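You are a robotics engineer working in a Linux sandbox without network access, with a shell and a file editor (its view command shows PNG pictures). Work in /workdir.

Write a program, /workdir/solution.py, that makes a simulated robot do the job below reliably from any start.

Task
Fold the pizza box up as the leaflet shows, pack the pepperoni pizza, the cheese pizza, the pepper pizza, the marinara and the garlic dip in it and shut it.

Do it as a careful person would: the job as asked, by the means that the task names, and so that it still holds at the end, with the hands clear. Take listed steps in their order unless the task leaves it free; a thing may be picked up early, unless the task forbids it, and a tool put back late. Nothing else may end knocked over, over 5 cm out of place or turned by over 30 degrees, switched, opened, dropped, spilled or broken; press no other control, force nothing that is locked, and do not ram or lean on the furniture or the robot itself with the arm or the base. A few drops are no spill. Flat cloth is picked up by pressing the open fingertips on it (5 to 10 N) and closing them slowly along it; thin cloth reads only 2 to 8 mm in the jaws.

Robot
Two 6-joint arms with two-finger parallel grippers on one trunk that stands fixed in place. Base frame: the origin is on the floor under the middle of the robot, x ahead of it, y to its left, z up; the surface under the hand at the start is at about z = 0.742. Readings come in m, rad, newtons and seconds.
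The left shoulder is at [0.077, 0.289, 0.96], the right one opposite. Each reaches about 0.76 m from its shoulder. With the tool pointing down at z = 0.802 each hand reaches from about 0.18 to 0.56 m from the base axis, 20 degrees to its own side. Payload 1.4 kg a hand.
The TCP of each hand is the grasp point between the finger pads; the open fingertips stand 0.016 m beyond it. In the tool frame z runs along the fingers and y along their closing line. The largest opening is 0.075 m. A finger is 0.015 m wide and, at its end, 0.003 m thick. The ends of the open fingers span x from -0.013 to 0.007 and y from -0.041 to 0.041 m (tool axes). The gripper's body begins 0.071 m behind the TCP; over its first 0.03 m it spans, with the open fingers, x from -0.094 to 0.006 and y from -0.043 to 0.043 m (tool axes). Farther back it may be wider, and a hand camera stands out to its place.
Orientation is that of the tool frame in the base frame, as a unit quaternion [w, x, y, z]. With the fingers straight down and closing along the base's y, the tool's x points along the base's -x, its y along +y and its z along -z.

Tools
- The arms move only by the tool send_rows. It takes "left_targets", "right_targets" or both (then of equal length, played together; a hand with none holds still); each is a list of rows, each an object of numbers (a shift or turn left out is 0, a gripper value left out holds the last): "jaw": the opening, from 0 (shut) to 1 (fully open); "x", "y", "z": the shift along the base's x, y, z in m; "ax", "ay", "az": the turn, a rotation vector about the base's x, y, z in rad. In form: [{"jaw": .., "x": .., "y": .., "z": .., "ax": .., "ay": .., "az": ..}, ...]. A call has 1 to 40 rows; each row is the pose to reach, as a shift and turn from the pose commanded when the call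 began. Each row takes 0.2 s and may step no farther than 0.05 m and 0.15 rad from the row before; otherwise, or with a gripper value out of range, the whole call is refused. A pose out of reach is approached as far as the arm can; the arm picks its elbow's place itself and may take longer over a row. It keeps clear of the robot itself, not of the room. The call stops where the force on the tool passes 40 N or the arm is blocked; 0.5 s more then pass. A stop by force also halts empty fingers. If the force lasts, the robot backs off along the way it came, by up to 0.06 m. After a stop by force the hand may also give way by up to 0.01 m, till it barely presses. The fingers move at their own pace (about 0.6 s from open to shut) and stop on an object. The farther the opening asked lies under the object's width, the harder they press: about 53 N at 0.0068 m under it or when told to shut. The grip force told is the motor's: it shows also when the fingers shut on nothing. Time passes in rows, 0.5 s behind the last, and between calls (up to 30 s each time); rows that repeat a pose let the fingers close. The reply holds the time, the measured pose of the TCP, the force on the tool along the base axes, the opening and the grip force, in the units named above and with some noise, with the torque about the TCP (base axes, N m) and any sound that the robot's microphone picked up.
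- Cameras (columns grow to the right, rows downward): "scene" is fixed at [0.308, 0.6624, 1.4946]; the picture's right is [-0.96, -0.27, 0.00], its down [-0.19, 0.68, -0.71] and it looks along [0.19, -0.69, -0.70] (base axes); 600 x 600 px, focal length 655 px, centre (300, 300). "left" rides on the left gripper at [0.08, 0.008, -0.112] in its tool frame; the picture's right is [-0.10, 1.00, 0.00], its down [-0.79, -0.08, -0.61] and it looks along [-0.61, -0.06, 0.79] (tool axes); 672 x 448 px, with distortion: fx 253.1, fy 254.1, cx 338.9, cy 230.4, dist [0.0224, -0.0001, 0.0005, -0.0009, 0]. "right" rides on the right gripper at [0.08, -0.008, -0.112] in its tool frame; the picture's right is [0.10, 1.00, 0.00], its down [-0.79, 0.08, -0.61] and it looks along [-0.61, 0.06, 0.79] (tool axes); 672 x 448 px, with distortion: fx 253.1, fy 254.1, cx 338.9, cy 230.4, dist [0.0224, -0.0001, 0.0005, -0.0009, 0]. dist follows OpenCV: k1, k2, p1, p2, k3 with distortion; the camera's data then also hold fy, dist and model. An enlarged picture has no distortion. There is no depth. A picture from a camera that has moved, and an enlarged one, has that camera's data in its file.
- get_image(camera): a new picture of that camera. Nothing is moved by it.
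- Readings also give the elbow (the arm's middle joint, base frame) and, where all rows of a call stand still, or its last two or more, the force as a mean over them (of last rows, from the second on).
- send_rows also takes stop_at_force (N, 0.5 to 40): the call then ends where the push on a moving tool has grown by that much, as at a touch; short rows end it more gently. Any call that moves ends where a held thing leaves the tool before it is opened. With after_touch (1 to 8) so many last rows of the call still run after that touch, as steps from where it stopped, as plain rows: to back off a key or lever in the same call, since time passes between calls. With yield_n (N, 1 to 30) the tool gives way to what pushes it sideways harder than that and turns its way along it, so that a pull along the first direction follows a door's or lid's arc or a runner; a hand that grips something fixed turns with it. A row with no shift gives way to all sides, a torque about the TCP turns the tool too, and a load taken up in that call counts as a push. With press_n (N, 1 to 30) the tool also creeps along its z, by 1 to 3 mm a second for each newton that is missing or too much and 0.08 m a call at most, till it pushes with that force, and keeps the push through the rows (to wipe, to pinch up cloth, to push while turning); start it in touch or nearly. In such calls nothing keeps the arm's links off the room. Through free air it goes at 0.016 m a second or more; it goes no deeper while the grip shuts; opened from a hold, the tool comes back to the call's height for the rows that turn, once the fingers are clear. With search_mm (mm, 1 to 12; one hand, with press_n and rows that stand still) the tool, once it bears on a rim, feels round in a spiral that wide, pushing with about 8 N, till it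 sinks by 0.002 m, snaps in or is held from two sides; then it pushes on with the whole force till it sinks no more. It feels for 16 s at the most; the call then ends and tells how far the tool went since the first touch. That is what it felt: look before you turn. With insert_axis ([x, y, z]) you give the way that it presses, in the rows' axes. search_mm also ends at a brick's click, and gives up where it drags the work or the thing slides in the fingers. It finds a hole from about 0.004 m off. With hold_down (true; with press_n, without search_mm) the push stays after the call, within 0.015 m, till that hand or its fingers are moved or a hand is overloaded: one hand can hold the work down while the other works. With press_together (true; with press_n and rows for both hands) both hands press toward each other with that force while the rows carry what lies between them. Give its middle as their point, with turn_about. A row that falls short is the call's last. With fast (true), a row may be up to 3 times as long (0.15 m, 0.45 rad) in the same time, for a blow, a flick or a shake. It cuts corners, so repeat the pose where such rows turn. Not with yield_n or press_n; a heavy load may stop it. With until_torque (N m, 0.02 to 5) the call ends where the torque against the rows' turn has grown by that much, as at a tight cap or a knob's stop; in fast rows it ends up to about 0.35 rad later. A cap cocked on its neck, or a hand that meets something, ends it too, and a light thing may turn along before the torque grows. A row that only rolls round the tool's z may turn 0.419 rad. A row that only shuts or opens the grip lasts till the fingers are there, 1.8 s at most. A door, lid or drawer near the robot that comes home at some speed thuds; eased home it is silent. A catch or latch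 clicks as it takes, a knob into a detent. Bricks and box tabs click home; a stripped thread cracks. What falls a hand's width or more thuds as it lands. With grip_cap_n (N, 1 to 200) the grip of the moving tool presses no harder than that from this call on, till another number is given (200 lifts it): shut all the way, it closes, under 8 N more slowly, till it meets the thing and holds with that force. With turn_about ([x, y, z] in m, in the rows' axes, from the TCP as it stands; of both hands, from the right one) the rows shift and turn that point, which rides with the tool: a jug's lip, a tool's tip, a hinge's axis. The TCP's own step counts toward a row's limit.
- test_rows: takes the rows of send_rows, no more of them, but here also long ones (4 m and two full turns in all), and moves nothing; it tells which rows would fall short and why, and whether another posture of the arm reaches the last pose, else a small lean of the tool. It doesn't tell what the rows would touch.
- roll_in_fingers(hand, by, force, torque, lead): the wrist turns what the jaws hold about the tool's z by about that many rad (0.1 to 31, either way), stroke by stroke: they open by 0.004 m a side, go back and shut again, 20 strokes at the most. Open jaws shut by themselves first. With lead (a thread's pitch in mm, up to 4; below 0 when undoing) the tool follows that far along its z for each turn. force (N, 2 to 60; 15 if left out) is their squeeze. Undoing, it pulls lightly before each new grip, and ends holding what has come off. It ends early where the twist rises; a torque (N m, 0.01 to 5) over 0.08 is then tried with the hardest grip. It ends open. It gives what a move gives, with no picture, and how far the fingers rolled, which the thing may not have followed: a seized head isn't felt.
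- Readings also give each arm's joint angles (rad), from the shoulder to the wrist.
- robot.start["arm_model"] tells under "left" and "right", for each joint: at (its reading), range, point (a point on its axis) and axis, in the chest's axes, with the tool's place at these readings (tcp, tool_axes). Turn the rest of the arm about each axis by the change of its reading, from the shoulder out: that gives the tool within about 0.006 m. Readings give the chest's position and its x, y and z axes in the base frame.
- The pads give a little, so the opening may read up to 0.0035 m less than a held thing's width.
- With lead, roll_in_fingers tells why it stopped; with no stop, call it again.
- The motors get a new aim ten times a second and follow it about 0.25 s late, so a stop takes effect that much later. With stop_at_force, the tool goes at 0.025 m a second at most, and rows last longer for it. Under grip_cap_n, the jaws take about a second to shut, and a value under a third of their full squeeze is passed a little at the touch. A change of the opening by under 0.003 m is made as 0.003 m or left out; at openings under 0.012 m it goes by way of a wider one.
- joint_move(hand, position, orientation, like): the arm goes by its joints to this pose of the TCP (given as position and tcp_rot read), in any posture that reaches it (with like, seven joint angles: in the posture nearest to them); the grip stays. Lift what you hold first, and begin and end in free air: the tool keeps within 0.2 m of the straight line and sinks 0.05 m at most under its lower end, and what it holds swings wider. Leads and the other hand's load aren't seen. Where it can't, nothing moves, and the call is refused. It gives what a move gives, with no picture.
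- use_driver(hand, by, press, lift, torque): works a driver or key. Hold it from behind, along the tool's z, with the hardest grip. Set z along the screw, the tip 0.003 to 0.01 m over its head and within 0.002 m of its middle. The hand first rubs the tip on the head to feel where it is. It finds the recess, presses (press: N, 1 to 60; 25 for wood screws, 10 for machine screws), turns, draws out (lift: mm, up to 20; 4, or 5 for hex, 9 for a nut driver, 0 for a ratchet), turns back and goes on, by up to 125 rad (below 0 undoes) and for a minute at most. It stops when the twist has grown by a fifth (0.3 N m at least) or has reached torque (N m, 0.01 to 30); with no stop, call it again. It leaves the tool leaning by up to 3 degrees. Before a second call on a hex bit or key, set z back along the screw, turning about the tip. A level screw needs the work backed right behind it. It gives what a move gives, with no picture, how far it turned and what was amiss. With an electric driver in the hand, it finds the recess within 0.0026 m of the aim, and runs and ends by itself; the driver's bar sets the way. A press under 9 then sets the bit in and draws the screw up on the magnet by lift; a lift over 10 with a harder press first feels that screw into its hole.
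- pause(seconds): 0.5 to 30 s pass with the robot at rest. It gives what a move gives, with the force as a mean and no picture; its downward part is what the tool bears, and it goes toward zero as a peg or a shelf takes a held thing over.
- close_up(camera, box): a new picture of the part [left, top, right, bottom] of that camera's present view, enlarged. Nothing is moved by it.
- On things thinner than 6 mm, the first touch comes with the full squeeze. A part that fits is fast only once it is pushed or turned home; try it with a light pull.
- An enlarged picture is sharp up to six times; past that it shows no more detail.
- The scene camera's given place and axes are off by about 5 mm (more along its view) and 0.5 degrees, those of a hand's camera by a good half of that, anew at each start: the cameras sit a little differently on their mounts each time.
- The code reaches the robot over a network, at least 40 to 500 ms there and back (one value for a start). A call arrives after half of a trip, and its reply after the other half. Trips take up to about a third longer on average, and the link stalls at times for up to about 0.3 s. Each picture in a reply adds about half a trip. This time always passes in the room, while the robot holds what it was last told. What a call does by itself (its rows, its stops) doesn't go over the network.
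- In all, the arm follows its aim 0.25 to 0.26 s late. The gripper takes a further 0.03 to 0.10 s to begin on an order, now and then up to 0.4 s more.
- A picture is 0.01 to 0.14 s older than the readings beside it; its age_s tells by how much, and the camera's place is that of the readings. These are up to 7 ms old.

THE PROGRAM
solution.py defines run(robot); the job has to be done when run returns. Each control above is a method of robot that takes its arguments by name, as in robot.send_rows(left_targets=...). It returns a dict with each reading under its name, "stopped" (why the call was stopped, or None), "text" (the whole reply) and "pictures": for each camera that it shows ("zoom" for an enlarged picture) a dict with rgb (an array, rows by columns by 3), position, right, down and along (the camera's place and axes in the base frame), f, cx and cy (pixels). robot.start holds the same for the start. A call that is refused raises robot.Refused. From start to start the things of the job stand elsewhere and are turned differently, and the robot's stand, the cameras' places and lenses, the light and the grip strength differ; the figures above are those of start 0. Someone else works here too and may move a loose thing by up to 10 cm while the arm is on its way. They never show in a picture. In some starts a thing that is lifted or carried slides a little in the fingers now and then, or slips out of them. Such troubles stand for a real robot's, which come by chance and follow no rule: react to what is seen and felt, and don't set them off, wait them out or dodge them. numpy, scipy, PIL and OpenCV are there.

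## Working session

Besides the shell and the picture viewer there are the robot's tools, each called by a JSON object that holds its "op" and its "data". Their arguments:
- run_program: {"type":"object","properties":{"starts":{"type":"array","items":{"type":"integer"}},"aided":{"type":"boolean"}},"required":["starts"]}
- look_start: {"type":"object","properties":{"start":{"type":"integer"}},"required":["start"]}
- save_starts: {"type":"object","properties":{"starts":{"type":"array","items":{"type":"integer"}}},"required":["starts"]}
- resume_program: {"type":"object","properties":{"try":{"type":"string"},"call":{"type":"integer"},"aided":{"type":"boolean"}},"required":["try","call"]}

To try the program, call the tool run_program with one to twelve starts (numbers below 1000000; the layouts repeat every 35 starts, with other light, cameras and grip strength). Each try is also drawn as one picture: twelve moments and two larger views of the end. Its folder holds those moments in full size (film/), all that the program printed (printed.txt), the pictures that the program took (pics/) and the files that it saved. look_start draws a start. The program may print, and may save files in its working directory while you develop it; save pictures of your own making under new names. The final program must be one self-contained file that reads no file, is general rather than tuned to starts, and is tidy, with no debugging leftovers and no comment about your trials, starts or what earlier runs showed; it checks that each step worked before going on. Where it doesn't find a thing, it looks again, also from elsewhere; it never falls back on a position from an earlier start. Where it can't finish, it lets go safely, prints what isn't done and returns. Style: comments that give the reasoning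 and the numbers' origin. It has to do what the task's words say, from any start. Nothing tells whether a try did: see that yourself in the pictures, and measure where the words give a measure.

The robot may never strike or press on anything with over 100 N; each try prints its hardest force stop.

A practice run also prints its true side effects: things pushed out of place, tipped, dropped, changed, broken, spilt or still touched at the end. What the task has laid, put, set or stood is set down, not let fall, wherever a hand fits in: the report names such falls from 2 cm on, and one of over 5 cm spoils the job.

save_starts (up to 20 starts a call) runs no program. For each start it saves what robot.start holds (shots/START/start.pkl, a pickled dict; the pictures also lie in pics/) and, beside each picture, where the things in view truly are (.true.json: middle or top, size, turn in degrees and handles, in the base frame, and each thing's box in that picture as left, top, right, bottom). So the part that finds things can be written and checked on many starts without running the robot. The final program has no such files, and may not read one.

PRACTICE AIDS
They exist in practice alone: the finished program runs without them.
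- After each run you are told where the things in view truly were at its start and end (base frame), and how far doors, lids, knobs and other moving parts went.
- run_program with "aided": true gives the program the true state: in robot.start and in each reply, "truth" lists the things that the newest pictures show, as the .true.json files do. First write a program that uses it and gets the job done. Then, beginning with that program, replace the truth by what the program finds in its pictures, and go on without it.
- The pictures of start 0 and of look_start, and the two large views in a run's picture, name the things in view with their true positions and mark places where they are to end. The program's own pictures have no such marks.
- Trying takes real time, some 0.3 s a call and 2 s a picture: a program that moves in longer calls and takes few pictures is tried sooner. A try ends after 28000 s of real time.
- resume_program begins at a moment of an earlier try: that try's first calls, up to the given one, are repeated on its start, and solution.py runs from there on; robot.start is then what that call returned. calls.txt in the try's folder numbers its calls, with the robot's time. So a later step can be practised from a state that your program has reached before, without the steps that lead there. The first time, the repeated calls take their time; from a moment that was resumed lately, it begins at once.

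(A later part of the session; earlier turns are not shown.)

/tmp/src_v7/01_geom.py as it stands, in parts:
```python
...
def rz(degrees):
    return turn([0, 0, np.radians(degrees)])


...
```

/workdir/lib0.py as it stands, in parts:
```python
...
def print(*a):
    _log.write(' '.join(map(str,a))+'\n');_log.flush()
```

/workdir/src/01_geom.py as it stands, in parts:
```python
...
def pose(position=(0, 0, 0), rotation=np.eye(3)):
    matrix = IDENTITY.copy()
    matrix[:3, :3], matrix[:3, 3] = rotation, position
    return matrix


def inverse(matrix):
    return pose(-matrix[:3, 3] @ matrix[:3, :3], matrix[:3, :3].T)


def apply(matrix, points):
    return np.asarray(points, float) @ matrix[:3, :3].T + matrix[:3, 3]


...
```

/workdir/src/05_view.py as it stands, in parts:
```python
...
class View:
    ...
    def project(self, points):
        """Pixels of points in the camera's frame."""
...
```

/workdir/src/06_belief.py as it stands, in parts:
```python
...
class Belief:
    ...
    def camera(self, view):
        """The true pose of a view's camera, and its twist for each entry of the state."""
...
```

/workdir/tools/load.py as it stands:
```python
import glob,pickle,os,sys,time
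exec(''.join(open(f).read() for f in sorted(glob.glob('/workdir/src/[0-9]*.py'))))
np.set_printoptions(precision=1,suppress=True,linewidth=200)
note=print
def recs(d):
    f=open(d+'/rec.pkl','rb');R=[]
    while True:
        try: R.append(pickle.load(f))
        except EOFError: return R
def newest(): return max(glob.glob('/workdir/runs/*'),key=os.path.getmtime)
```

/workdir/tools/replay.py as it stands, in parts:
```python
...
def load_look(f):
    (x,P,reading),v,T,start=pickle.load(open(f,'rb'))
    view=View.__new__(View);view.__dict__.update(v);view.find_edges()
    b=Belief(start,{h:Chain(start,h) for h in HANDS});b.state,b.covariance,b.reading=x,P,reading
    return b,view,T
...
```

```bash
cd /workdir && cat src/12_food.py src/14_main.py src/dev.py exp.py mk; cat tools/food.py
```

```text
# ---------------------------------------------------------------------------------------------
# Finding the food by the outline of its top: a pizza's cheese, which is ringed with sauce, and
# a dip's lid. A thing's frame lies in the middle of its foot, with x away from a pizza's crust.
# ---------------------------------------------------------------------------------------------

def ring(radius):
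    """Points round a circle, and their outward normals."""
    normals = np.array([(cos(angle), sin(angle)) for angle in range(0, 360, 6)])
    return radius * normals, normals


def oblong(first, last, half):
    start, end, normals = sides_of([(first, -half), (last, -half), (last, half), (first, half)])
    return np.linspace(start, end, 17, axis=1)[:, 1:-1].reshape(-1, 2), np.repeat(normals, 15, 0)


# Sizes as measured in pictures: the whole thing, the height of the outline, its points and their normals.
Shape = namedtuple("Shape", "size level points normals")
PIZZA = Shape(np.array([86.0, 42, 19]), 16.0, *oblong(-31, 41, 19))
DIP = Shape(np.array([45.0, 45, 21]), 21.0, *ring(22.5))
FOOD = {"pepper pizza": PIZZA, "cheese pizza": PIZZA, "pepperoni pizza": PIZZA, "garlic dip": DIP, "marinara": DIP}


def tint(name, colours):
    """How red or yellow colours are, as this thing's top is."""
    red, green, blue = np.moveaxis(np.log(colours + 40), -1, 0)
    return red - green if name == "marinara" else np.minimum(red, green) - (0.35 if FOOD[name] is PIZZA else 0.7) * blue


def named(shape, colours):
    """Which of the things of this shape has a top of these colours, if any."""
    red, green, blue = colours.T
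    hue = 60 * (green - blue) / np.maximum(red - np.minimum(green, blue), 1)
    coloured = colours.min(1) < 0.8 * colours.max(1)
    reds, yellows, greens = (np.mean(coloured & (low < hue) & (hue < high)) for low, high in ((-25, 18), (33, 66), (66, 1e6)))
    if shape is DIP:
        # Both lids bear print, which other round things don't.
        printed = np.percentile(green, 95) > 1.15 * np.percentile(green, 5)
        return printed and ("marinara" if reds > 0.5 else "garlic dip" if yellows > 0.7 else None)
    return yellows > 0.3 and ("pepperoni pizza" if reds > 0.2 else "pepper pizza" if greens > 0.03 else "cheese pizza")


def likely_places(name, colours, seen, step):
    """(row, column, yaw) where the edges in a picture from above best follow a thing's outline."""
    shape, image = FOOD[name], cv2.GaussianBlur(tint(name, colours), (0, 0), 0.8)
    slopes = np.dstack([cv2.Sobel(image, -1, 0, 1), cv2.Sobel(image, -1, 1, 0)]) / 8
    slopes *= cv2.erode(np.float32(seen), np.ones((5, 5)))[..., None] / (np.linalg.norm(slopes, axis=2, keepdims=True) + 0.03)
    half, yaws, scores = int(50 / step), range(0, 180, 5) if shape is PIZZA else [0], []
    for yaw in yaws:
        template, rotation = np.zeros((2 * half + 1, 2 * half + 1, 2), np.float32), rz(yaw)[:2, :2]
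        np.subtract.at(template, tuple(np.int32(shape.points @ rotation.T / step + half + 0.5).T), shape.normals @ rotation.T)
        scores.append(cv2.matchTemplate(slopes, template, cv2.TM_CCORR) / len(shape.points))
    best = np.max(scores, 0)
    rows, columns = np.nonzero((best > 0.25) & (best == cv2.dilate(best, np.ones((half, half)))))
    order = np.argsort(-best[rows, columns])[:6]
    return [(row + half, column + half, yaws[np.argmax([score[row, column] for score in scores])])
            for row, column in zip(rows[order], columns[order])]


def fit_food(belief, view, name, guess):
    """Draw a thing's outline onto a picture from a guess of its pose. Gives how well it fits (0 to 1) and the pose."""
    shape, (camera, _) = FOOD[name], belief.camera(view)
    colours = cv2.GaussianBlur(view.rgb.astype(np.float32), (0, 0), 0.7)
    image, to_camera = tint(name, colours), inverse(camera)

    def on_top(place, points):
        return apply(place, np.c_[points, np.full(len(points), shape.level)])

    def sample(picture, points):
        return map_coordinates(picture, view.project(apply(to_camera, points)).T[::-1], order=1, mode="nearest")

    def visible(points):
        hidden = [hides(*part, camera[:3, 3], points, 1) for part in belief.robot_solids(view.camera) + belief.box_solids()]
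        return view.within(view.project(apply(to_camera, points))) & ~np.any(hidden, 0)

    def colours_at(points):
        return np.transpose([sample(colours[..., channel], points) for channel in range(3)])

    def moved(change):
        return guess @ pose(change[:3], rz(change[3]))

    def contrast(change, reach):
        inner, outer = (sample(image, on_top(moved(change), (shape.points + way * shape.normals)[shown])) for way in (-reach, reach))
        return np.tanh((inner - outer) / 0.2)

    shown, change = visible(on_top(guess, shape.points + 2 * shape.normals)), np.zeros(4)
    if shown.mean() < 0.5:
        return 0, guess
    for reach in (3.0, 1.2):
        change = minimize(lambda change: (change[2] / 60) ** 2 - contrast(change, reach).mean(), change, method="Nelder-Mead",
                          options={"initial_simplex": change + reach * np.eye(5, 4), "xatol": 0.1, "fatol": 0.001}).x
    place = moved(change)
    middle = shape.points.mean(0)
    inside = on_top(place, np.vstack([middle + share * (shape.points - middle) for share in (0.2, 0.35, 0.5, 0.65, 0.8)]))
    inside = inside[visible(inside)]
    if len(inside) < 150 or named(shape, colours_at(inside)) != name:
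        return 0, guess
    if shape is PIZZA:    # the crust is a stronger orange than anything that lies beyond the other end
        turned = place @ about(np.r_[middle, 0], (0, 0, np.pi))
        crust = np.c_[np.full(9, -39), np.linspace(-12, 12, 9)]
        place = max(place, turned, key=lambda place: np.median(colours_at(on_top(place, crust)) @ (1, 0, -1)))
    return np.mean(contrast(change, 1.5) > 0.25) * min(shown.mean() + 0.3, 1), place


def find_food(belief, view, names, middle, reach=190):
    """The poses of those of these things that a picture shows within reach of a point."""
    step, found = 2.0, {}
    xs, ys = (np.arange(value - reach, value + reach, step) for value in middle[:2])
    height = belief["box"][2] + 22    # the tops, be it on the board, on the table or in the box
    colours, seen = from_above(belief, view, xs, ys, height)
    for name in names:
        fits = [fit_food(belief, view, name, pose((xs[row], ys[column], height - FOOD[name].level), rz(yaw)))
                for row, column, yaw in likely_places(name, colours, seen, step)]
        score, place = max(fits, key=lambda fit: fit[0], default=(0, None))
        tell_food(name,fits)    # DEV
        if score > 0.72:
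            found[name] = place
    return found
# ---------------------------------------------------------------------------------------------
# The job. Every step ends with a look at the box, and is repeated till that shows it done.
# ---------------------------------------------------------------------------------------------

def survey(cell):
    """Find the blank, and by it the errors of both arms and all cameras."""
    belief = cell.belief
    find_box(belief, cell.scene)
    for hand in HANDS:
        belief.see_fingertips(View(hand, cell.robot.start["pictures"][hand]))
    for hand, s in zip(HANDS, (1, -1)):
        cell.lane = belief.box
        cell.inspect(hand)
        for point, heading in (((-40, s * 80, 0), s * 30), ((90, s * 70, 0), -s * 30), ((60, -s * 70, 0), -s * 60)):
            view = cell.view_of(hand, apply(belief.box, point), 200, heading)
            belief.see_fingertips(view)
            belief.see_box(view)
    cell.lane = belief.box


def lift_lid(cell, attempt):
    if cell.belief["back"] + cell.belief["lid"] < 22:
        tip_box(cell, "back", 60, 340, SETTING)
    raise_lid(cell)


# A step is done when its measure is good; after a second attempt, fair will do.
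Job = namedtuple("Job", "text action measure good fair")


def jobs(cell):
    belief = cell.belief

    def angle(*names):
        return lambda: sum(belief[name] for name in names)

    # The ears must pass under the rolled front wall, and the lid's side flaps inside the walls.
    for side in HANDS:
        yield Job(f"fold the {side} side up", partial(fold_flap, cell, side, FARTHEST), angle(side), 82, 76)
    for ear in ("left front ear", "right front ear"):
        yield Job(f"fold the {ear} in", partial(fold_ear, cell, ear, 138), angle(ear), 70, 62)
    for ear in ("right back ear", "left back ear"):
        yield Job(f"fold the {ear} in", partial(fold_ear, cell, ear, 152), angle(ear), 86, 84)
    yield Job("roll the front wall over and lock it", partial(fold_front, cell), lambda: bool(belief.locked), True, True)
    for side in HANDS:
        yield Job(f"fold the lid's {side} flap", partial(fold_flap, cell, side + " flap", FARTHEST), angle(side + " flap"), 86, 82)
    # The lip is left springy: its pressure on the inner wall is what keeps the lid shut.
    yield Job("fold the lid's front flap", partial(fold_flap, cell, "lip", 112), angle("lip"), 58, 50)
    yield Job("raise the back wall and the lid", partial(lift_lid, cell), angle("back", "lid"), 37, 33)
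    yield Job("shut the lid", partial(shut_lid, cell), angle("back", "lid"), 175, 171)


def insist(cell, job):
    for attempt in range(5):
        try:
            job.action(attempt)
        except (Trouble, cell.robot.Refused) as trouble:
            print(f"Trouble when trying to {job.text}: {trouble}")
            note('TROUBLE',job.text,trouble)    # DEV
            cell.let_go()
            cell.belief.box_may_slide(12)
            cell.inspect(cell.last_moved)
        note(f'JOB {job.text} #{attempt} -> {job.measure():.0f}')    # DEV
        if job.measure() >= (job.fair if attempt else job.good):
            return
    raise Trouble("five attempts have failed")


def run(robot):
    cell = Cell(robot)
    left_to_do = list(jobs(cell))
    try:
        survey(cell)
        while left_to_do:
            insist(cell, left_to_do[0])
            del left_to_do[0]
    except (Trouble, robot.Refused) as trouble:
        print(f"Stopped: {trouble}. Not done: {'; '.join(job.text for job in left_to_do)}.")
        cell.let_go()
    for hand in HANDS:
        with contextlib.suppress(Trouble, robot.Refused):
            cell.park(hand)

# ======================= development only =======================
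import pickle as _pk, os as _os, time as _time
np.set_printoptions(precision=1,suppress=True,linewidth=220)
_log=open('log.txt','w'); _S={'n':0,'calls':0,'truth':{},'cell':None}
def note(*a):
    _log.write(' '.join(f'{x:.2f}' if isinstance(x,(float,np.floating)) else str(x) for x in a)+'\n');_log.flush()
_N={'left side':'left','right side':'right','front wall':'front','wall top':'top','inner wall':'inner','back wall':'back','left lid wing':'left flap','right lid wing':'right flap','front flap':'lip','lid flap':'lip'}
def _sh(n): return {'left':'L','right':'R'}.get(n,''.join(w[0] for w in n.split()) if ' ' in n else n)
class Spy:
    def __init__(s,r): s._r=r; s.start=r.start; s.Refused=r.Refused; s._t(r.start)
    def _t(s,r):
        _S['truth']={_N.get(n:=x['name'].replace('pizza box ',''),n):x for x in r.get('truth',[])}
    def __getattr__(s,n):
        def f(**k):
            r=getattr(s._r,n)(**k);_S['calls']+=1;s._t(r)
            for l in r['text'].split('\n'):
                if any(w in l for w in('sound','click','heard','thud','left the','slip','reach','stopped')): note('  TEXT',l)
            return r
        return f
def truth(full=False):
    T=_S['truth'];b=T.get('pizza box')
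    now={_sh(k):(f"{v['now']:.0f}" if abs(v['now'])>2.5 else '0') for k,v in sorted(T.items()) if 'now' in v}
    if b: now['box']='(%.0f %.0f %.0f y%.0f t%.0f)'%(*np.array(b['centre'])*1000,b['yaw']+90,b['tilt'])
    old=_S.setdefault('told',{});out=' '.join(f'{k}={v}' for k,v in now.items() if old.get(k,'0')!=v or(full and v!='0'));old.update(now)
    return 'T '+out if out else ''
def est(b): return f"E {b['box'][[0,1,2,5]]} "+' '.join(f'{_sh(k)}={b[k]:.0f}'+'?'*(k in b.vague()) for k in sorted(CREASES) if abs(b[k])>2.5)
def show(cell,h,t='',finger=0):
    b=cell.belief;a=cell.arms[h];want=apply(inverse(b.box)@a.step.tool,TIP+(0,finger*a.step.gap/2,0));r=b.reading
    note(f"#{_S['calls']} {t} {h[0]} tip",cell.tip(h,finger),'err',cell.tip(h,finger)-want,'rot',np.degrees(rotvec(b.tool(h)[:3,:3]@a.step.tool[:3,:3].T))@b.box[:3,:3],'F',np.array(r[h+'_ft_force']),f"gap {b.gap(h):.1f}/{r[h+'_finger_force']:.0f}",truth())
def tell_fit(self,view):
    _S['q'].append(f'{self.share:.2f}'+','.join(map(_sh,self.doubted[:3])))
    im=view.rgb[...,::-1].copy();l=self.outline(view,np.arange(len(EDGE_POINT)),self.robot_solids(view.camera))
    for p,s in zip(l.pixels,self.support(view,l)): cv2.circle(im,(int(p[0]*8),int(p[1]*8)),7,(255,0,0) if s>.5 else (0,0,255),-1,cv2.LINE_AA,3)
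    cv2.imwrite(f"fit_{_S['calls']:03}_{view.camera}.jpg",im)
_see=Belief.see_box
def _see_box(self,view,*a):
    n=f"{_S['calls']:03}_{view.camera}";_S['q']=[]
    pre=(self.state.copy(),self.covariance.copy(),{k:v for k,v in self.reading.items() if k!='pictures'})
    _pk.dump((pre,{k:v for k,v in view.__dict__.items() if k!='tree'},_S['truth'],{k:v for k,v in _S['start'].items() if k!='pictures'}),open(f'look_{n}.pkl','wb'))
    ok=_see(self,view,*a)
    e,t=errs(self) if ok else "LOST",truth()
    if e or t or len(_S['q'])>1 or self.share<.85: note(f"  look {n} q={'/'.join(_S['q'])}",e,t)
    return ok
Belief.see_box=_see_box
def snap(cell,p=(0,0,20),r=130,cam='scene'):
    v=cell.close_up(apply(cell.belief.box,p),r) if cam=='scene' else cell.picture(cam)
    cv2.imwrite(f"snap_{_S['calls']:03}.jpg",v.rgb[...,::-1]);note('  snap',_S['calls'],truth())
def mark(cell,name):
    cell.belief.reading=cell.robot.pause(seconds=.5)
    d={k:v for k,v in cell.__dict__.items() if k not in('robot','belief','arms','scene')};d['_locked']=cell.belief.locked
    _pk.dump((_S['start'],cell.belief.state,cell.belief.covariance,{h:(a.command,a.joints,a.heading,tuple(a.step)) for h,a in cell.arms.items()},d,_S['calls']),open(f'mark_{name}.pkl','wb'))
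    note('MARK',name,'call',_S['calls'],'t',cell.belief.reading['time'])
def begin(robot,saved=None):
    robot=Spy(robot);_S['start']=now=robot.start
    if saved is None: return Cell(robot)
    robot.start,x,P,arms,d,_S['calls']=_pk.load(open(saved,'rb'));_S['start']=robot.start
    cell=Cell(robot);cell.__dict__.update(d);b=cell.belief;b.state,b.covariance,b.reading=x,P,now;b.locked=d.get('_locked',set())
    for h,a in cell.arms.items(): a.command,a.joints,a.heading,s=arms[h];a.step=Step(*s);a.step=a.step._replace(push=np.r_[a.step.push,0,0,0][:6])
    return cell
def zoomtip(cell,h,box=(270,140,410,233)):
    im=cell.robot.close_up(camera=h,box=list(box))['pictures']['zoom']['rgb'];cv2.imwrite(f"snap_{_S['calls']:03}.jpg",np.asarray(im)[...,::-1])
def brief(a):
    if isinstance(a,dict): return '{'+' '.join(f'{_sh(k)}:{brief(v)}' for k,v in a.items())+'}'
    if isinstance(a,(tuple,list)): return '('+' '.join(map(brief,a))+')'
    if isinstance(a,np.ndarray): return brief(list(a[:3,3] if len(a)==4 and a.ndim>1 else 100*a[:,2] if a.ndim>1 else a))
    return f'{a:.0f}' if isinstance(a,(float,np.floating)) else str(a)[:30]
def guarded(f):
    def run(robot):
        try: f(robot)
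        except Exception:
            import traceback;note(traceback.format_exc()[-700:])
    return run
def errs(b):
    T=_S['truth'];out=[f"{_sh(k)}={b[k]:.0f}{'?'*(k in b.vague())}"+(f"({T[k]['now']:.0f})" if k in T else '') for k in CREASES if k in b.vague() or k in T and abs(b[k]-T[k]['now'])>3.5]
    if 'pizza box' in T:
        t=T['pizza box'];d=b['box'][[0,1,2,5]]-[*np.array(t['centre'])*1000,t['yaw']+90]
        if np.abs(d-_S.get('d',0)).max()>2.5: out.append(f'dbox={d}');_S['d']=d
    elif not T: return est(b)
    return 'E '+' '.join(out) if out else ''
def play(robot,first=0,last=99,saved=None):
    cell=begin(robot,saved)
    if not saved: survey(cell);mark(cell,'0')
    for i,job in list(enumerate(jobs(cell)))[first:last]:
        insist(cell,job);mark(cell,str(i+1))
    return cell
def keep(cell,view):
    b=cell.belief
    pre=(b.state.copy(),b.covariance.copy(),{k:v for k,v in b.reading.items() if k!='pictures'})
    _pk.dump((pre,{k:v for k,v in view.__dict__.items() if k!='tree'},_S['truth'],{k:v for k,v in _S['start'].items() if k!='pictures'}),open(f"food_{_S['calls']:03}_{view.camera}.pkl",'wb'))
@guarded
def run(robot):
    cell=begin(robot);survey(cell);b=cell.belief
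    cell.park('right')
    for p,d,h in(((40,250,20),290,0),((120,250,20),200,30),((0,250,20),170,0),((200,250,20),200,-30)):
        keep(cell,cell.view_of('left',apply(b.box,p),d,h))
    cell.park('left')
    keep(cell,cell.close_up(apply(b.box,(60,250,20)),260))
#!/bin/bash
# mk exp.py : builds a development solution.py
cd /workdir; cat src/[0-9]*.py src/dev.py ${1:-exp.py} > solution.py; python3 -c "import ast;ast.parse(open('solution.py').read())"
# food.py glob... : the food finder on saved pictures, against the truth
import os;os.environ["OPENBLAS_NUM_THREADS"]="1"
exec(open('/workdir/tools/replay.py').read().split("if __name__")[0])
from multiprocessing import Pool
F={}
def tell_food(n,fits): F[n]=fits
def one(f):
    try: b,v,T=load_look(f)
    except Exception: return []
    if not any(n in T for n in FOOD) or 'left_tcp_rot' not in b.reading: return []
    if 'look' in f and not b.see_box(v): return []
    mid=np.mean([T[n]['centre'] for n in FOOD if n in T],0)*1000;t0=time.time()
    found=find_food(b,v,FOOD,mid,260);out=[];cam=b.camera(v)[0]
    for n in FOOD:
        sc=sorted((s for s,_ in F[n]),reverse=True)+[0,0]
        if n not in T:
            if n in found: out.append((f,n,-1,sc[0],sc[1],np.r_[found[n][:3,3],0],0))
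            continue
        c=np.array(T[n]['centre'])*1000;c[2]-=FOOD[n].size[2]/2;P=pose(c,rz(T[n]['yaw']));s=FOOD[n]
        pts=apply(P,np.c_[s.points,np.full(len(s.points),s.level)])
        vis=(v.within(v.project(apply(inverse(cam),pts)))&~np.any([hides(*p,cam[:3,3],pts,1) for p in b.robot_solids(v.camera)+b.box_solids()],0)).mean()
        d=np.r_[found[n][:3,3]-c,np.degrees(rotvec(found[n][:3,:3]@P[:3,:3].T)[2])*(s is PIZZA)] if n in found else None
        out.append((f,n,vis,sc[0],sc[1],d,cam[:3,3]-c))
    return out
if __name__=='__main__':
    R=sum(Pool(2).map(one,sorted(sum((glob.glob(g) for g in sys.argv[1:] if g[0]!='-'),[]))),[])
    for f,n,vis,s,s2,d,e in R:
        bad=(d is None and vis>.85 and np.hypot(*e[:2])<1.2*e[2]) or d is not None and (np.abs(d).max()>float(os.environ.get('D',9)))
        if bad or '-v' in sys.argv and d is not None: print(f[f.index('runs')+5:-4].replace('start',''),n,f'vis {vis:.2f} s {s:.2f}/{s2:.2f}',d,np.round(e))
    print(len(R),'found',sum(r[5] is not None for r in R))
```

```bash
cd /workdir && ls runs/074_start*/food* && cat tools/replay.py | head -30 && cat tools/off.py && python3 tools/food.py -v 'runs/074_start*/food*' | head -100
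```

```text
runs/074_start0/food_021_left.pkl
runs/074_start0/food_023_left.pkl
runs/074_start0/food_025_left.pkl
runs/074_start0/food_027_left.pkl
runs/074_start0/food_029_scene.pkl
runs/074_start16/food_021_left.pkl
runs/074_start16/food_023_left.pkl
runs/074_start16/food_025_left.pkl
runs/074_start16/food_027_left.pkl
runs/074_start16/food_029_scene.pkl
runs/074_start5/food_021_left.pkl
runs/074_start5/food_023_left.pkl
runs/074_start5/food_025_left.pkl
runs/074_start5/food_027_left.pkl
runs/074_start5/food_029_scene.pkl
runs/074_start7/food_022_left.pkl
runs/074_start7/food_024_left.pkl
runs/074_start7/food_026_left.pkl
runs/074_start7/food_028_left.pkl
runs/074_start7/food_030_scene.pkl
# replay.py glob... : refits saved looks with the present code; the prior's creases are put at the truth +- noise with -t
exec(open('/workdir/tools/load.py').read())
import sys,glob,time
def _sh(n): return {'left':'L','right':'R'}.get(n,''.join(w[0] for w in n.split()) if ' ' in n else n)
Q=[]
def tell_fit(self,view): Q.append(f'{self.share:.2f}'+','.join(map(_sh,self.doubted)))
def load_look(f):
    (x,P,reading),v,T,start=pickle.load(open(f,'rb'))
    view=View.__new__(View);view.__dict__.update(v);view.find_edges()
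    b=Belief(start,{h:Chain(start,h) for h in HANDS});b.state,b.covariance,b.reading=x,P,reading
    return b,view,T
def overlay(b,view):
    im=view.rgb[...,::-1].copy();l=b.outline(view,np.arange(len(EDGE_POINT)),b.robot_solids(view.camera))
    for p,s in zip(l.pixels,b.support(view,l)): cv2.circle(im,(int(p[0]*8),int(p[1]*8)),7,(255,0,0) if s>.5 else (0,0,255),-1,cv2.LINE_AA,3)
    return im
if __name__=='__main__':
  for f in sys.argv[1:]:
    b,view,T=load_look(f);Q.clear();t=time.time();ok=b.see_box(view)
    print(f[-13:-4],'/'.join(Q),ok,f'{time.time()-t:.1f}s',' '.join(f"{_sh(k)}={b[k]:.0f}{'?'*(k in b.vague())}({T[k]['now']:.0f})" for k in CREASES if k in T and (abs(b[k]-T[k]['now'])>3 or k in b.vague())))
    cv2.imwrite('/workdir/v/re_'+f[-13:-4].strip('_')+'.jpg',overlay(b,view))
exec(open('/workdir/tools/load.py').read())
import json,copy
def show(*a,**k): pass
_d=open('/workdir/src/dev.py').read();exec(_d[_d.index('def brief'):_d.index('def guarded')]);_sh=str
def snap(*a,**k): pass
class Fake:
    """Ideal kinematics, no physics."""
    class Refused(Exception): pass
    def __init__(s,n):
        s.start=pickle.load(open(f'/workdir/shots/{n}/start.pkl','rb'));s.r={k:v for k,v in s.start.items() if k!='pictures'};s.r['stopped']=None;s.r['text']='';s.t=0
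    def send_rows(s,**k):
        s.r=dict(s.r)
        for h in HANDS:
            rows=k.get(h+'_targets')
            if rows:
                s.t+=.2*len(rows)+.5
                P=read_pose(s.r,h);w=rows[-1]
                s.r[h+'_position']=list(P[:3,3]/1000+[w['x'],w['y'],w['z']])
                x,y,z,q=Rotation.from_matrix(turn([w['ax'],w['ay'],w['az']])@P[:3,:3]).as_quat();s.r[h+'_tcp_rot']=[q,x,y,z]
                s.r[h+'_finger_gap']=max(w['jaw']*.075,.0025 if k.get('grip_cap_n') else .008)
        return s.r
    def pause(s,seconds): s.t+=seconds;return s.r
def true_things(n):
    T={}
    for c in('scene','left','right'):
        for x in json.load(open(f'/workdir/shots/{n}/pics/000_{c}.true.json'))['things']: T[x['name']]=x
    return T
def fake(n,x=None,**angles):
    cell=Cell(Fake(n));b=cell.belief;t=true_things(n)['pizza box']
    b.state[b.part['box']]=[*np.array(t['centre'])*1000,0,0,t['yaw']+90]
    cell.lane=b.box
    if x is not None: b.state[b.part['box'][:3]]=apply(b.box,((x-b['box'][0])/b.box[0,0],0,0))
    for k,v in angles.items(): b.state[b.part[k.replace('_',' ')]]=v
    cell.look=lambda *a:1.0
    return cell
from scipy.spatial import HalfspaceIntersection
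from scipy.optimize import linprog
_V={}
def verts(pl):
    k=pl.tobytes()
    if k not in _V:
        r=linprog([0,0,0,-1],A_ub=np.c_[pl[:,:3],np.ones(len(pl))],b_ub=-pl[:,3],bounds=[(None,None)]*4)
        _V[k]=HalfspaceIntersection(pl,r.x[:3]).intersections
    return _V[k]
def draw(cell,steps={},folds={},zoom=0.55,centre=(380,-50,850),views=('top','side'),size=400):
    """steps: hand -> Step"""
    b=cell.belief;S=[]
    for h,col in(('left',(60,160,60)),('right',(200,90,60))):
        st=steps.get(h) or cell.arms[h].aimed();folds={**folds,**st.folds}
        S+=[(f,p,col) for f,p in hand_solids(st.tool,st.gap)+link_solids(*b.chains[h].forward(b.joints_for(h,st.tool))[1:])]
    S+=[(b.box@f,p,(200,200,200)) for f,p in zip(panel_poses({**b.angles,**folds}).values(),PANEL_SOLIDS)]
    S+=[(np.eye(4),block((0,-400,745),(145,400,865)),(90,90,90))]
    out=[]
    for v in views:
        R={'top':np.array([[1,0,0],[0,-1,0],[0,0,1.]]),'side':np.array([[1,0,0],[0,0,-1],[0,-1,0.]])@b.box[:3,:3].T,'front':np.array([[0,-1,0],[0,0,-1],[-1,0,0.]])@b.box[:3,:3].T}[v]
        im=np.full((size,size,3),255,np.uint8)
        P=[((apply(f,verts(p))-centre)@R.T*zoom+size/2,c) for f,p,c in S]
        for q,c in sorted(P,key=lambda e:e[0][:,2].mean()):
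            h=cv2.convexHull(np.int32(q[:,:2]*4));o=im.copy();cv2.fillConvexPoly(o,h,c,cv2.LINE_AA,2);im=cv2.addWeighted(o,.5,im,.5,0);cv2.polylines(im,[h],True,(0,0,0),1,cv2.LINE_AA,2)
        out.append(im)
    return np.vstack(out)
def mark(*a): pass
def resumed(f='/workdir/m.pkl'):
    start,x,P,arms,d,_=pickle.load(open(f,'rb'))
    r=Fake(0);r.start=start;r.r={k:v for k,v in start.items() if k!='pictures'};r.r['stopped']=None
    cell=Cell(r);cell.__dict__.update(d);b=cell.belief;b.state,b.covariance=x,P;b.locked=d.get('_locked',set())
    for h,a in cell.arms.items():
        a.command,a.joints,a.heading,s=arms[h];a.step=Step(*s);a.step=a.step._replace(push=np.r_[a.step.push,0,0,0][:6])
        r.r[h+'_position']=list(a.command[:3,3]/1000);x_,y,z,q=Rotation.from_matrix(a.command[:3,:3]).as_quat();r.r[h+'_tcp_rot']=[q,x_,y,z]
    b.reading=r.r;cell.look=lambda *a:1.0
    return cell
def why(P,steps):
    out=[]
    for s in steps:
        j=P.belief.joints_for(P.hand,s.tool);pts=apply(s.tool,hand_points(s.gap));_,_,e,w,m,_=P.chain.forward(j)[1];L=np.r_[np.linspace(e,w,6),[m]]
        tp,ed=P.card(s.folds);lim=np.degrees(np.minimum(j-P.chain.limits[:,0],P.chain.limits[:,1]-j));lim[2]=(np.degrees(j[2])-14)/3
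        out.append((lim.min(),lim.argmin()+1,min(P.TRUNK(pts),P.TRUNK(L)-45),min(P.other(pts)-15,P.other(L)-60),min(tp(pts),distance_to(hand_solids(s.tool,s.gap))(ed)),P.clutter(pts)))
    o=np.array(out);k=o.argmin(0)
    return f'room {o[k[0],0]:.0f}(J{o[k[0],1]:.0f}@{k[0]}) '+' '.join(f'{n} {o[k[i],i]:.0f}@{k[i]}' for i,n in((2,'trunk'),(3,'other'),(4,'card'),(5,'clutter')))+f' /{len(steps)}'
_choose=Cell.choose
def _choose2(self,options,touching=(),hands=HANDS,held=False,limit=100):
    r=c,h,m,hold=_choose(self,options,touching,hands,held,limit)
    if m:
        if VERB: print('  >',why(Planner(self,h,touching,[self.belief.joints_for(OTHER[h],self.parking(OTHER[h]).tool)]),[s for p in m() for s in p]),f'cost {c:.0f}')
        self.chosen=h,m
        if VERB and hold:
            w=hold.args[-1];self.hold=hold()[1][1]
            print('  hold',brief(hold.args[:4]),why(Planner(self,OTHER[h],[n for n in PANELS if n=='base' or abs(self.belief[n])<7],[self.belief.joints_for(h,s.tool) for s in w]),sum(hold(),[])))
    elif VERB:
        for h in hands:
            P=Planner(self,h,touching,[self.belief.joints_for(OTHER[h],self.parking(OTHER[h]).tool)])
            O=options[h] if h in options else options
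            R=sorted(((-min(P.chain.room(self.belief.joints_for(h,s.tool)) for p in m() for s in p),i) for i,(d,m) in enumerate(O)))
            for _,i in R[:3]: m=O[i][1];print('  no:',h,brief(m.args[1:]),why(P,[s for p in m() for s in p]))
    return r
Cell.choose=_choose2;VERB=True
def film(cell,hand,steps,k=5,**kw):
    cv2.imwrite('/workdir/v/m.png',np.hstack([draw(cell,{hand:steps[i]},**kw) for i in np.linspace(0,len(steps)-1,k).round().astype(int)]))
Arm.lag=lambda s:np.zeros(3)

Belief.see_box=lambda s,v,*a:(s.covariance.__imul__(0.01),True)[1]
Belief.see_fingertips=lambda s,v:True
Cell.picture=lambda s,c:None
Cell.check_pinch=lambda s,h:None
Cell.settle=lambda s,h,steps,speed=60:s.move(h,steps,speed)
Arm.amend=lambda s,k:None
074_0/food_021_left pepper pizza vis 1.00 s 1.00/0.00 [-2.1  0.   4.7 -0.4] [-128.   88.  286.]
074_0/food_021_left cheese pizza vis 1.00 s 1.00/0.40 [-2.9 -1.   4.1 -0.3] [-202.   92.  286.]
074_0/food_021_left garlic dip vis 1.00 s 1.00/0.55 [ 0.6 -1.9 -0.4  0. ] [-53. 123. 286.]
074_0/food_021_left marinara vis 1.00 s 1.00/0.00 [ 2.6 -3.7 -8.8  0. ] [-58.  43. 286.]
074_0/food_023_left pepper pizza vis 1.00 s 1.00/0.60 [ 1.  -1.2  3.7 -0. ] [-53. -15. 201.]
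074_0/food_023_left cheese pizza vis 0.88 s 1.00/0.00 [-0.7 -2.   4.3  0.1] [-127.  -11.  201.]
074_0/food_023_left marinara vis 1.00 s 1.00/0.00 [ 2.5 -0.2 -7.4  0. ] [ 17. -60. 201.]
074_0/food_025_left marinara vis 0.83 s 1.00/0.00 [ 3.6 -1.3 -3.6  0. ] [-95. -13. 170.]
074_0/food_027_left pepper pizza vis 0.88 s 1.00/0.52 [2.4 2.6 2.3 0.1] [-30.  50. 165.]
074_0/food_027_left cheese pizza vis 1.00 s 1.00/0.00 [ 0.8  2.3  3.4 -0.3] [-104.   54.  165.]
074_0/food_027_left pepperoni pizza vis 0.95 s 0.00/0.00 None [-177.   59.  165.]
074_0/food_027_left marinara vis 0.00 s 0.93/0.80 [236.9  66.2  15.4   0. ] [ 40.   5. 165.]
074_0/food_029_scene pepperoni pizza vis 1.00 s 0.00/0.00 None [-287.  645.  750.]
074_0/food_029_scene marinara vis 0.00 s 0.87/0.00 [249.7  78.3  -6.5   0. ] [-70. 591. 750.]
074_16/food_021_left pepper pizza vis 1.00 s 1.00/0.00 [-1.7  0.4  4.6 -0.5] [-148.   84.  289.]
074_16/food_021_left cheese pizza vis 1.00 s 1.00/0.50 [-1.8 -0.3  2.6 -0.6] [-222.   84.  289.]
074_16/food_021_left garlic dip vis 1.00 s 1.00/0.57 [ 0.6 -0.2  0.6  0. ] [-76. 125. 289.]
074_16/food_021_left marinara vis 1.00 s 1.00/0.00 [ 3.9 -1.6 -7.2  0. ] [-75.  45. 289.]
074_16/food_023_left pepper pizza vis 1.00 s 1.00/0.62 [ 1.9  0.2  3.5 -0.5] [-70. -12. 198.]
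074_16/food_023_left cheese pizza vis 0.68 s 0.98/0.43 [-0.2 -0.2  3.7 -1.6] [-144.  -12.  198.]
074_16/food_023_left garlic dip vis 0.68 s 1.00/0.58 [ 3.4  0.7 -1.1  0. ] [  2.  29. 198.]
074_16/food_023_left marinara vis 1.00 s 1.00/0.00 [ 4.5  2.4 -6.2  0. ] [  3. -51. 198.]
074_16/food_025_left marinara vis 0.95 s 0.62/0.00 None [-112.  -13.  172.]
074_16/food_027_left pepper pizza vis 1.00 s 1.00/0.00 [4.2 4.5 3.  0.1] [-46.  55. 166.]
074_16/food_027_left cheese pizza vis 1.00 s 1.00/0.55 [ 3.1  5.   2.8 -0.3] [-120.   55.  166.]
074_16/food_027_left garlic dip vis 0.47 s 0.85/0.53 [ 5.5  1.6 -3.2  0. ] [ 26.  96. 166.]
074_16/food_027_left marinara vis 0.00 s 0.82/0.00 [195.   85.5  -3.3   0. ] [ 27.  16. 166.]
074_16/food_029_scene cheese pizza vis 0.42 s 0.85/0.00 [   8.1    3.7   -1.3 -179.3] [-321.  711.  728.]
074_16/food_029_scene pepperoni pizza vis 1.00 s 0.78/0.00 [  11.3   -0.1   -5.5 -179.7] [-395.  711.  728.]
074_16/food_029_scene marinara vis 0.00 s 0.80/0.00 [209.8 107.4  -8.    0. ] [-174.  672.  728.]
074_5/food_021_left pepper pizza vis 1.00 s 1.00/0.00 [-8.8  1.3  5.4 -0.5] [-216.   45.  290.]
074_5/food_021_left garlic dip vis 1.00 s 1.00/0.58 [-6.  -0.3  0.2  0. ] [-146.   87.  290.]
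074_5/food_021_left marinara vis 0.65 s 0.98/0.00 [-3.2 -0.2 -4.   0. ] [-143.    7.  290.]
074_5/food_023_left pepper pizza vis 0.62 s 1.00/0.00 [-5.3 12.5  4.3  0.3] [-110.    5.  212.]
074_5/food_023_left garlic dip vis 1.00 s 1.00/0.63 [-4.3  1.6  0.7  0. ] [-40.  47. 212.]
074_5/food_023_left marinara vis 0.85 s 1.00/0.00 [-3.5  3.2 -5.1  0. ] [-37. -33. 212.]
074_5/food_027_left pepper pizza vis 0.98 s 1.00/0.00 [-5.5  4.5  6.3 -0.4] [-83.  48. 195.]
074_5/food_027_left cheese pizza vis 0.80 s 1.00/0.58 [ -5.4  -4.8   5.9 179.3] [-157.   46.  195.]
074_5/food_027_left garlic dip vis 1.00 s 1.00/0.58 [-4.3  1.5  0.2  0. ] [-13.  90. 195.]
074_5/food_027_left marinara vis 0.93 s 1.00/0.82 [-4.1  1.8 -4.   0. ] [-10.  10. 195.]
074_5/food_029_scene pepper pizza vis 1.00 s 1.00/0.00 [-6.2  7.4  5.2 -0.5] [-277.  754.  637.]
074_5/food_029_scene cheese pizza vis 1.00 s 1.00/0.55 [-3.   0.5 -0.9 -0.5] [-351.  752.  637.]
074_5/food_029_scene marinara vis 1.00 s 1.00/0.00 [-2.7 -4.9 -6.2  0. ] [-204.  716.  637.]
074_7/food_022_left pepper pizza vis 1.00 s 0.00/0.00 None [-164.   40.  277.]
074_7/food_022_left cheese pizza vis 1.00 s 1.00/1.00 [-67.4   8.5   4.   -3.4] [-238.   46.  277.]
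074_7/food_022_left pepperoni pizza vis 1.00 s 0.00/0.00 None [-311.   51.  277.]
074_7/food_022_left garlic dip vis 1.00 s 1.00/0.62 [10.2  1.3 -2.   0. ] [-89.  75. 277.]
074_7/food_022_left marinara vis 1.00 s 1.00/0.00 [12.5  1.7 -8.2  0. ] [-95.  -5. 277.]
074_7/food_024_left pepper pizza vis 0.95 s 1.00/0.65 [   9.8   -4.1    4.1 -179.7] [-14.  29. 205.]
074_7/food_024_left cheese pizza vis 1.00 s 1.00/0.53 [8.9 7.4 5.7 0. ] [-88.  35. 205.]
074_7/food_024_left garlic dip vis 0.67 s 1.00/0.65 [10.7  3.7 -2.6  0. ] [ 61.  64. 205.]
074_7/food_024_left marinara vis 1.00 s 1.00/0.00 [ 8.7  5.  -6.4  0. ] [ 55. -16. 205.]
074_7/food_026_left pepper pizza vis 0.73 s 0.82/0.00 [ 14.1   2.4  -5.2 179.6] [-139.   27.  176.]
074_7/food_026_left garlic dip vis 0.85 s 1.00/0.48 [ 9.8  1.9 -2.3  0. ] [-64.  62. 176.]
074_7/food_026_left marinara vis 0.90 s 1.00/0.00 [12.2  2.6 -6.3  0. ] [-70. -18. 176.]
074_7/food_028_left pepper pizza vis 0.52 s 0.85/0.00 [11.3  2.6 -2.4 -0.6] [-45.  16. 134.]
074_7/food_028_left cheese pizza vis 1.00 s 1.00/0.00 [ 7.2  6.   3.1 -0.7] [-119.   22.  134.]
074_7/food_028_left marinara vis 0.00 s 0.82/0.75 [198.8  58.1   0.7   0. ] [ 24. -29. 134.]
074_7/food_030_scene cheese pizza vis 0.92 s 1.00/0.63 [ 8.9  6.9  3.  -0.2] [-435.  847. 1174.]
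074_7/food_030_scene pepperoni pizza vis 1.00 s 0.78/0.00 [  13.7    4.9   -4.8 -179.6] [-508.  852. 1174.]
074_7/food_030_scene marinara vis 0.00 s 0.82/0.00 [224.3  89.6  -8.5   0. ] [-292.  796. 1174.]
100 found 56
```

```bash
cd /workdir && cat > /tmp/a.py <<'E'
exec(open('/workdir/tools/replay.py').read().split("if __name__")[0])
tiles=[]
for f in ['runs/074_start0/food_027_left.pkl','runs/074_start0/food_023_left.pkl','runs/074_start7/food_022_left.pkl','runs/074_start5/food_027_left.pkl','runs/074_start16/food_029_scene.pkl']:
    b,v,T=load_look(f);cam=b.camera(v)[0]
    row=[]
    for n in FOOD:
        im=np.zeros((240,160,3),np.uint8)
        if n in T:
            c=np.array(T[n]['centre'])*1000;c[2]-=FOOD[n].size[2]/2
            if 'start7' in f: c[0]+=10
            if 'start5' in f: c[0]-=5
            P=pose(c,rz(T[n]['yaw']))
            X,Y=np.meshgrid(np.arange(-60,60,.5),np.arange(-40,40,.5),indexing='ij')
            px=v.project(apply(inverse(cam)@P,np.stack([X,Y,X*0+FOOD[n].level],-1))).astype(np.float32)
            im=cv2.remap(v.rgb,px,None,cv2.INTER_CUBIC)[...,::-1].copy()
            print(f[-22:],n,T[n]['size'],T[n]['yaw'],round(c[2]-b['box'][2],1))
        row.append(im)
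    tiles.append(np.hstack(row))
cv2.imwrite('v/m.png',np.vstack([np.hstack(tiles[:2]),np.hstack(tiles[2:4]),np.hstack([tiles[4],tiles[4]*0])]))
E
python3 /tmp/a.py | head -8
```

```text
art0/food_027_left.pkl pepper pizza [0.086, 0.042, 0.019] -94.0 9.7
art0/food_027_left.pkl cheese pizza [0.086, 0.042, 0.019] -91.0 9.7
art0/food_027_left.pkl pepperoni pizza [0.086, 0.042, 0.019] -93.0 9.7
art0/food_027_left.pkl garlic dip [0.045, 0.045, 0.021] -94.0 9.7
art0/food_027_left.pkl marinara [0.045, 0.045, 0.021] -94.0 9.7
art0/food_023_left.pkl pepper pizza [0.086, 0.042, 0.019] -94.0 9.7
art0/food_023_left.pkl cheese pizza [0.086, 0.042, 0.019] -91.0 9.7
art0/food_023_left.pkl pepperoni pizza [0.086, 0.042, 0.019] -93.0 9.7
```

View /workdir/v/m.png

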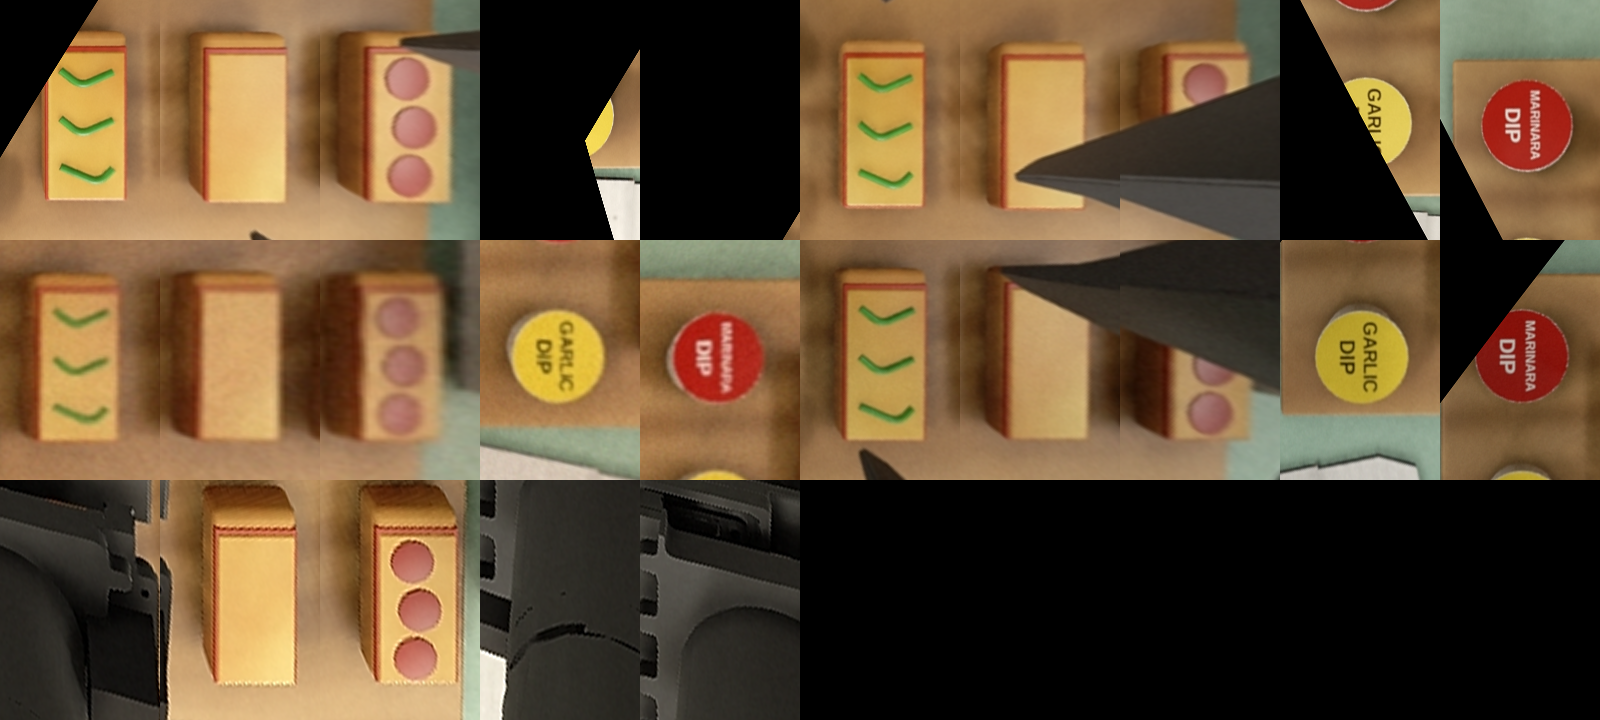

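```bash
cd /workdir && cat > /tmp/a.py <<'E'
exec(open('/workdir/tools/replay.py').read().split("if __name__")[0])
ims=[]
for f in ['runs/074_start0/food_027_left.pkl','runs/074_start7/food_028_left.pkl','runs/074_start5/food_029_scene.pkl','runs/074_start16/food_029_scene.pkl']:
    b,v,T=load_look(f);ims.append(cv2.resize(v.rgb[...,::-1],(672,448)))
cv2.imwrite('v/m.png',np.vstack([np.hstack(ims[:2]),np.hstack(ims[2:])]))
E
python3 /tmp/a.py; cat tools/sub.py tools/all.py
```

```text
def sub(f,a,b,n=1):
    import glob
    f=glob.glob(f'/workdir/src/{f}*')[0];s=open(f).read();assert a in s,(f,a);open(f,'w').write(s.replace(a,b,n))
import os;os.environ['OPENBLAS_NUM_THREADS']='1'
# all.py first last layouts... : the jobs offline, with ideal results
import sys,time
exec(open('/workdir/tools/off.py').read());VERB=False
_mv=Cell.move
def _move(s,h,steps,*a,**k):
    _mv(s,h,steps,*a,**k)
    if steps[-1].push[2]<-22 and steps[-1].gap==0: s.clicks+=2
    if steps[-1].squeeze and 'inner' in steps[-1].folds: s.belief.reading[h+'_finger_gap']=.009
Cell.move=_move
_rf=Cell.reach_for
def _rf2(s,*a,**k):
    global VERB
    c,h,m,hold=s.choose(*a,**k)
    if c>float(os.environ.get('C',999)): print('  ',h,m and brief(m.args[1:4]),s.belief['box'][[0,1,5]].round(),end='');VERB=True;s.choose(*a,**k);VERB=False
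    return _rf(s,*a,**k)
if 'C' in os.environ: Cell.reach_for=_rf2
for n in map(int,sys.argv[1:]):
    out=[];t=time.time()
    def note(*a):
        if a[0]=='chose': out.append(f"{a[3].split('_')[0]}:{a[1][0]}{float(a[2]):.0f}"+(a[4][a[4].rindex('('):].split()[0]+')' if 'slide' in a[3] else ''))
        elif a[0][:3]=='JOB': out.append('='+a[0].split()[-1]+' |')
        else: out.append(' '.join(brief(x) for x in a))
    c=fake(n);c.belief.covariance*=.01;p=c.belief['box'][[0,1,5]].round()
    try:
        for j in jobs(c):
            if 'pack' not in j.text: insist(c,j)
    except Trouble as e: out.append(f'FAIL {e}')
    'C' in os.environ or print(n,p,' '.join(out),f'{time.time()-t:.0f}s',flush=True)
```

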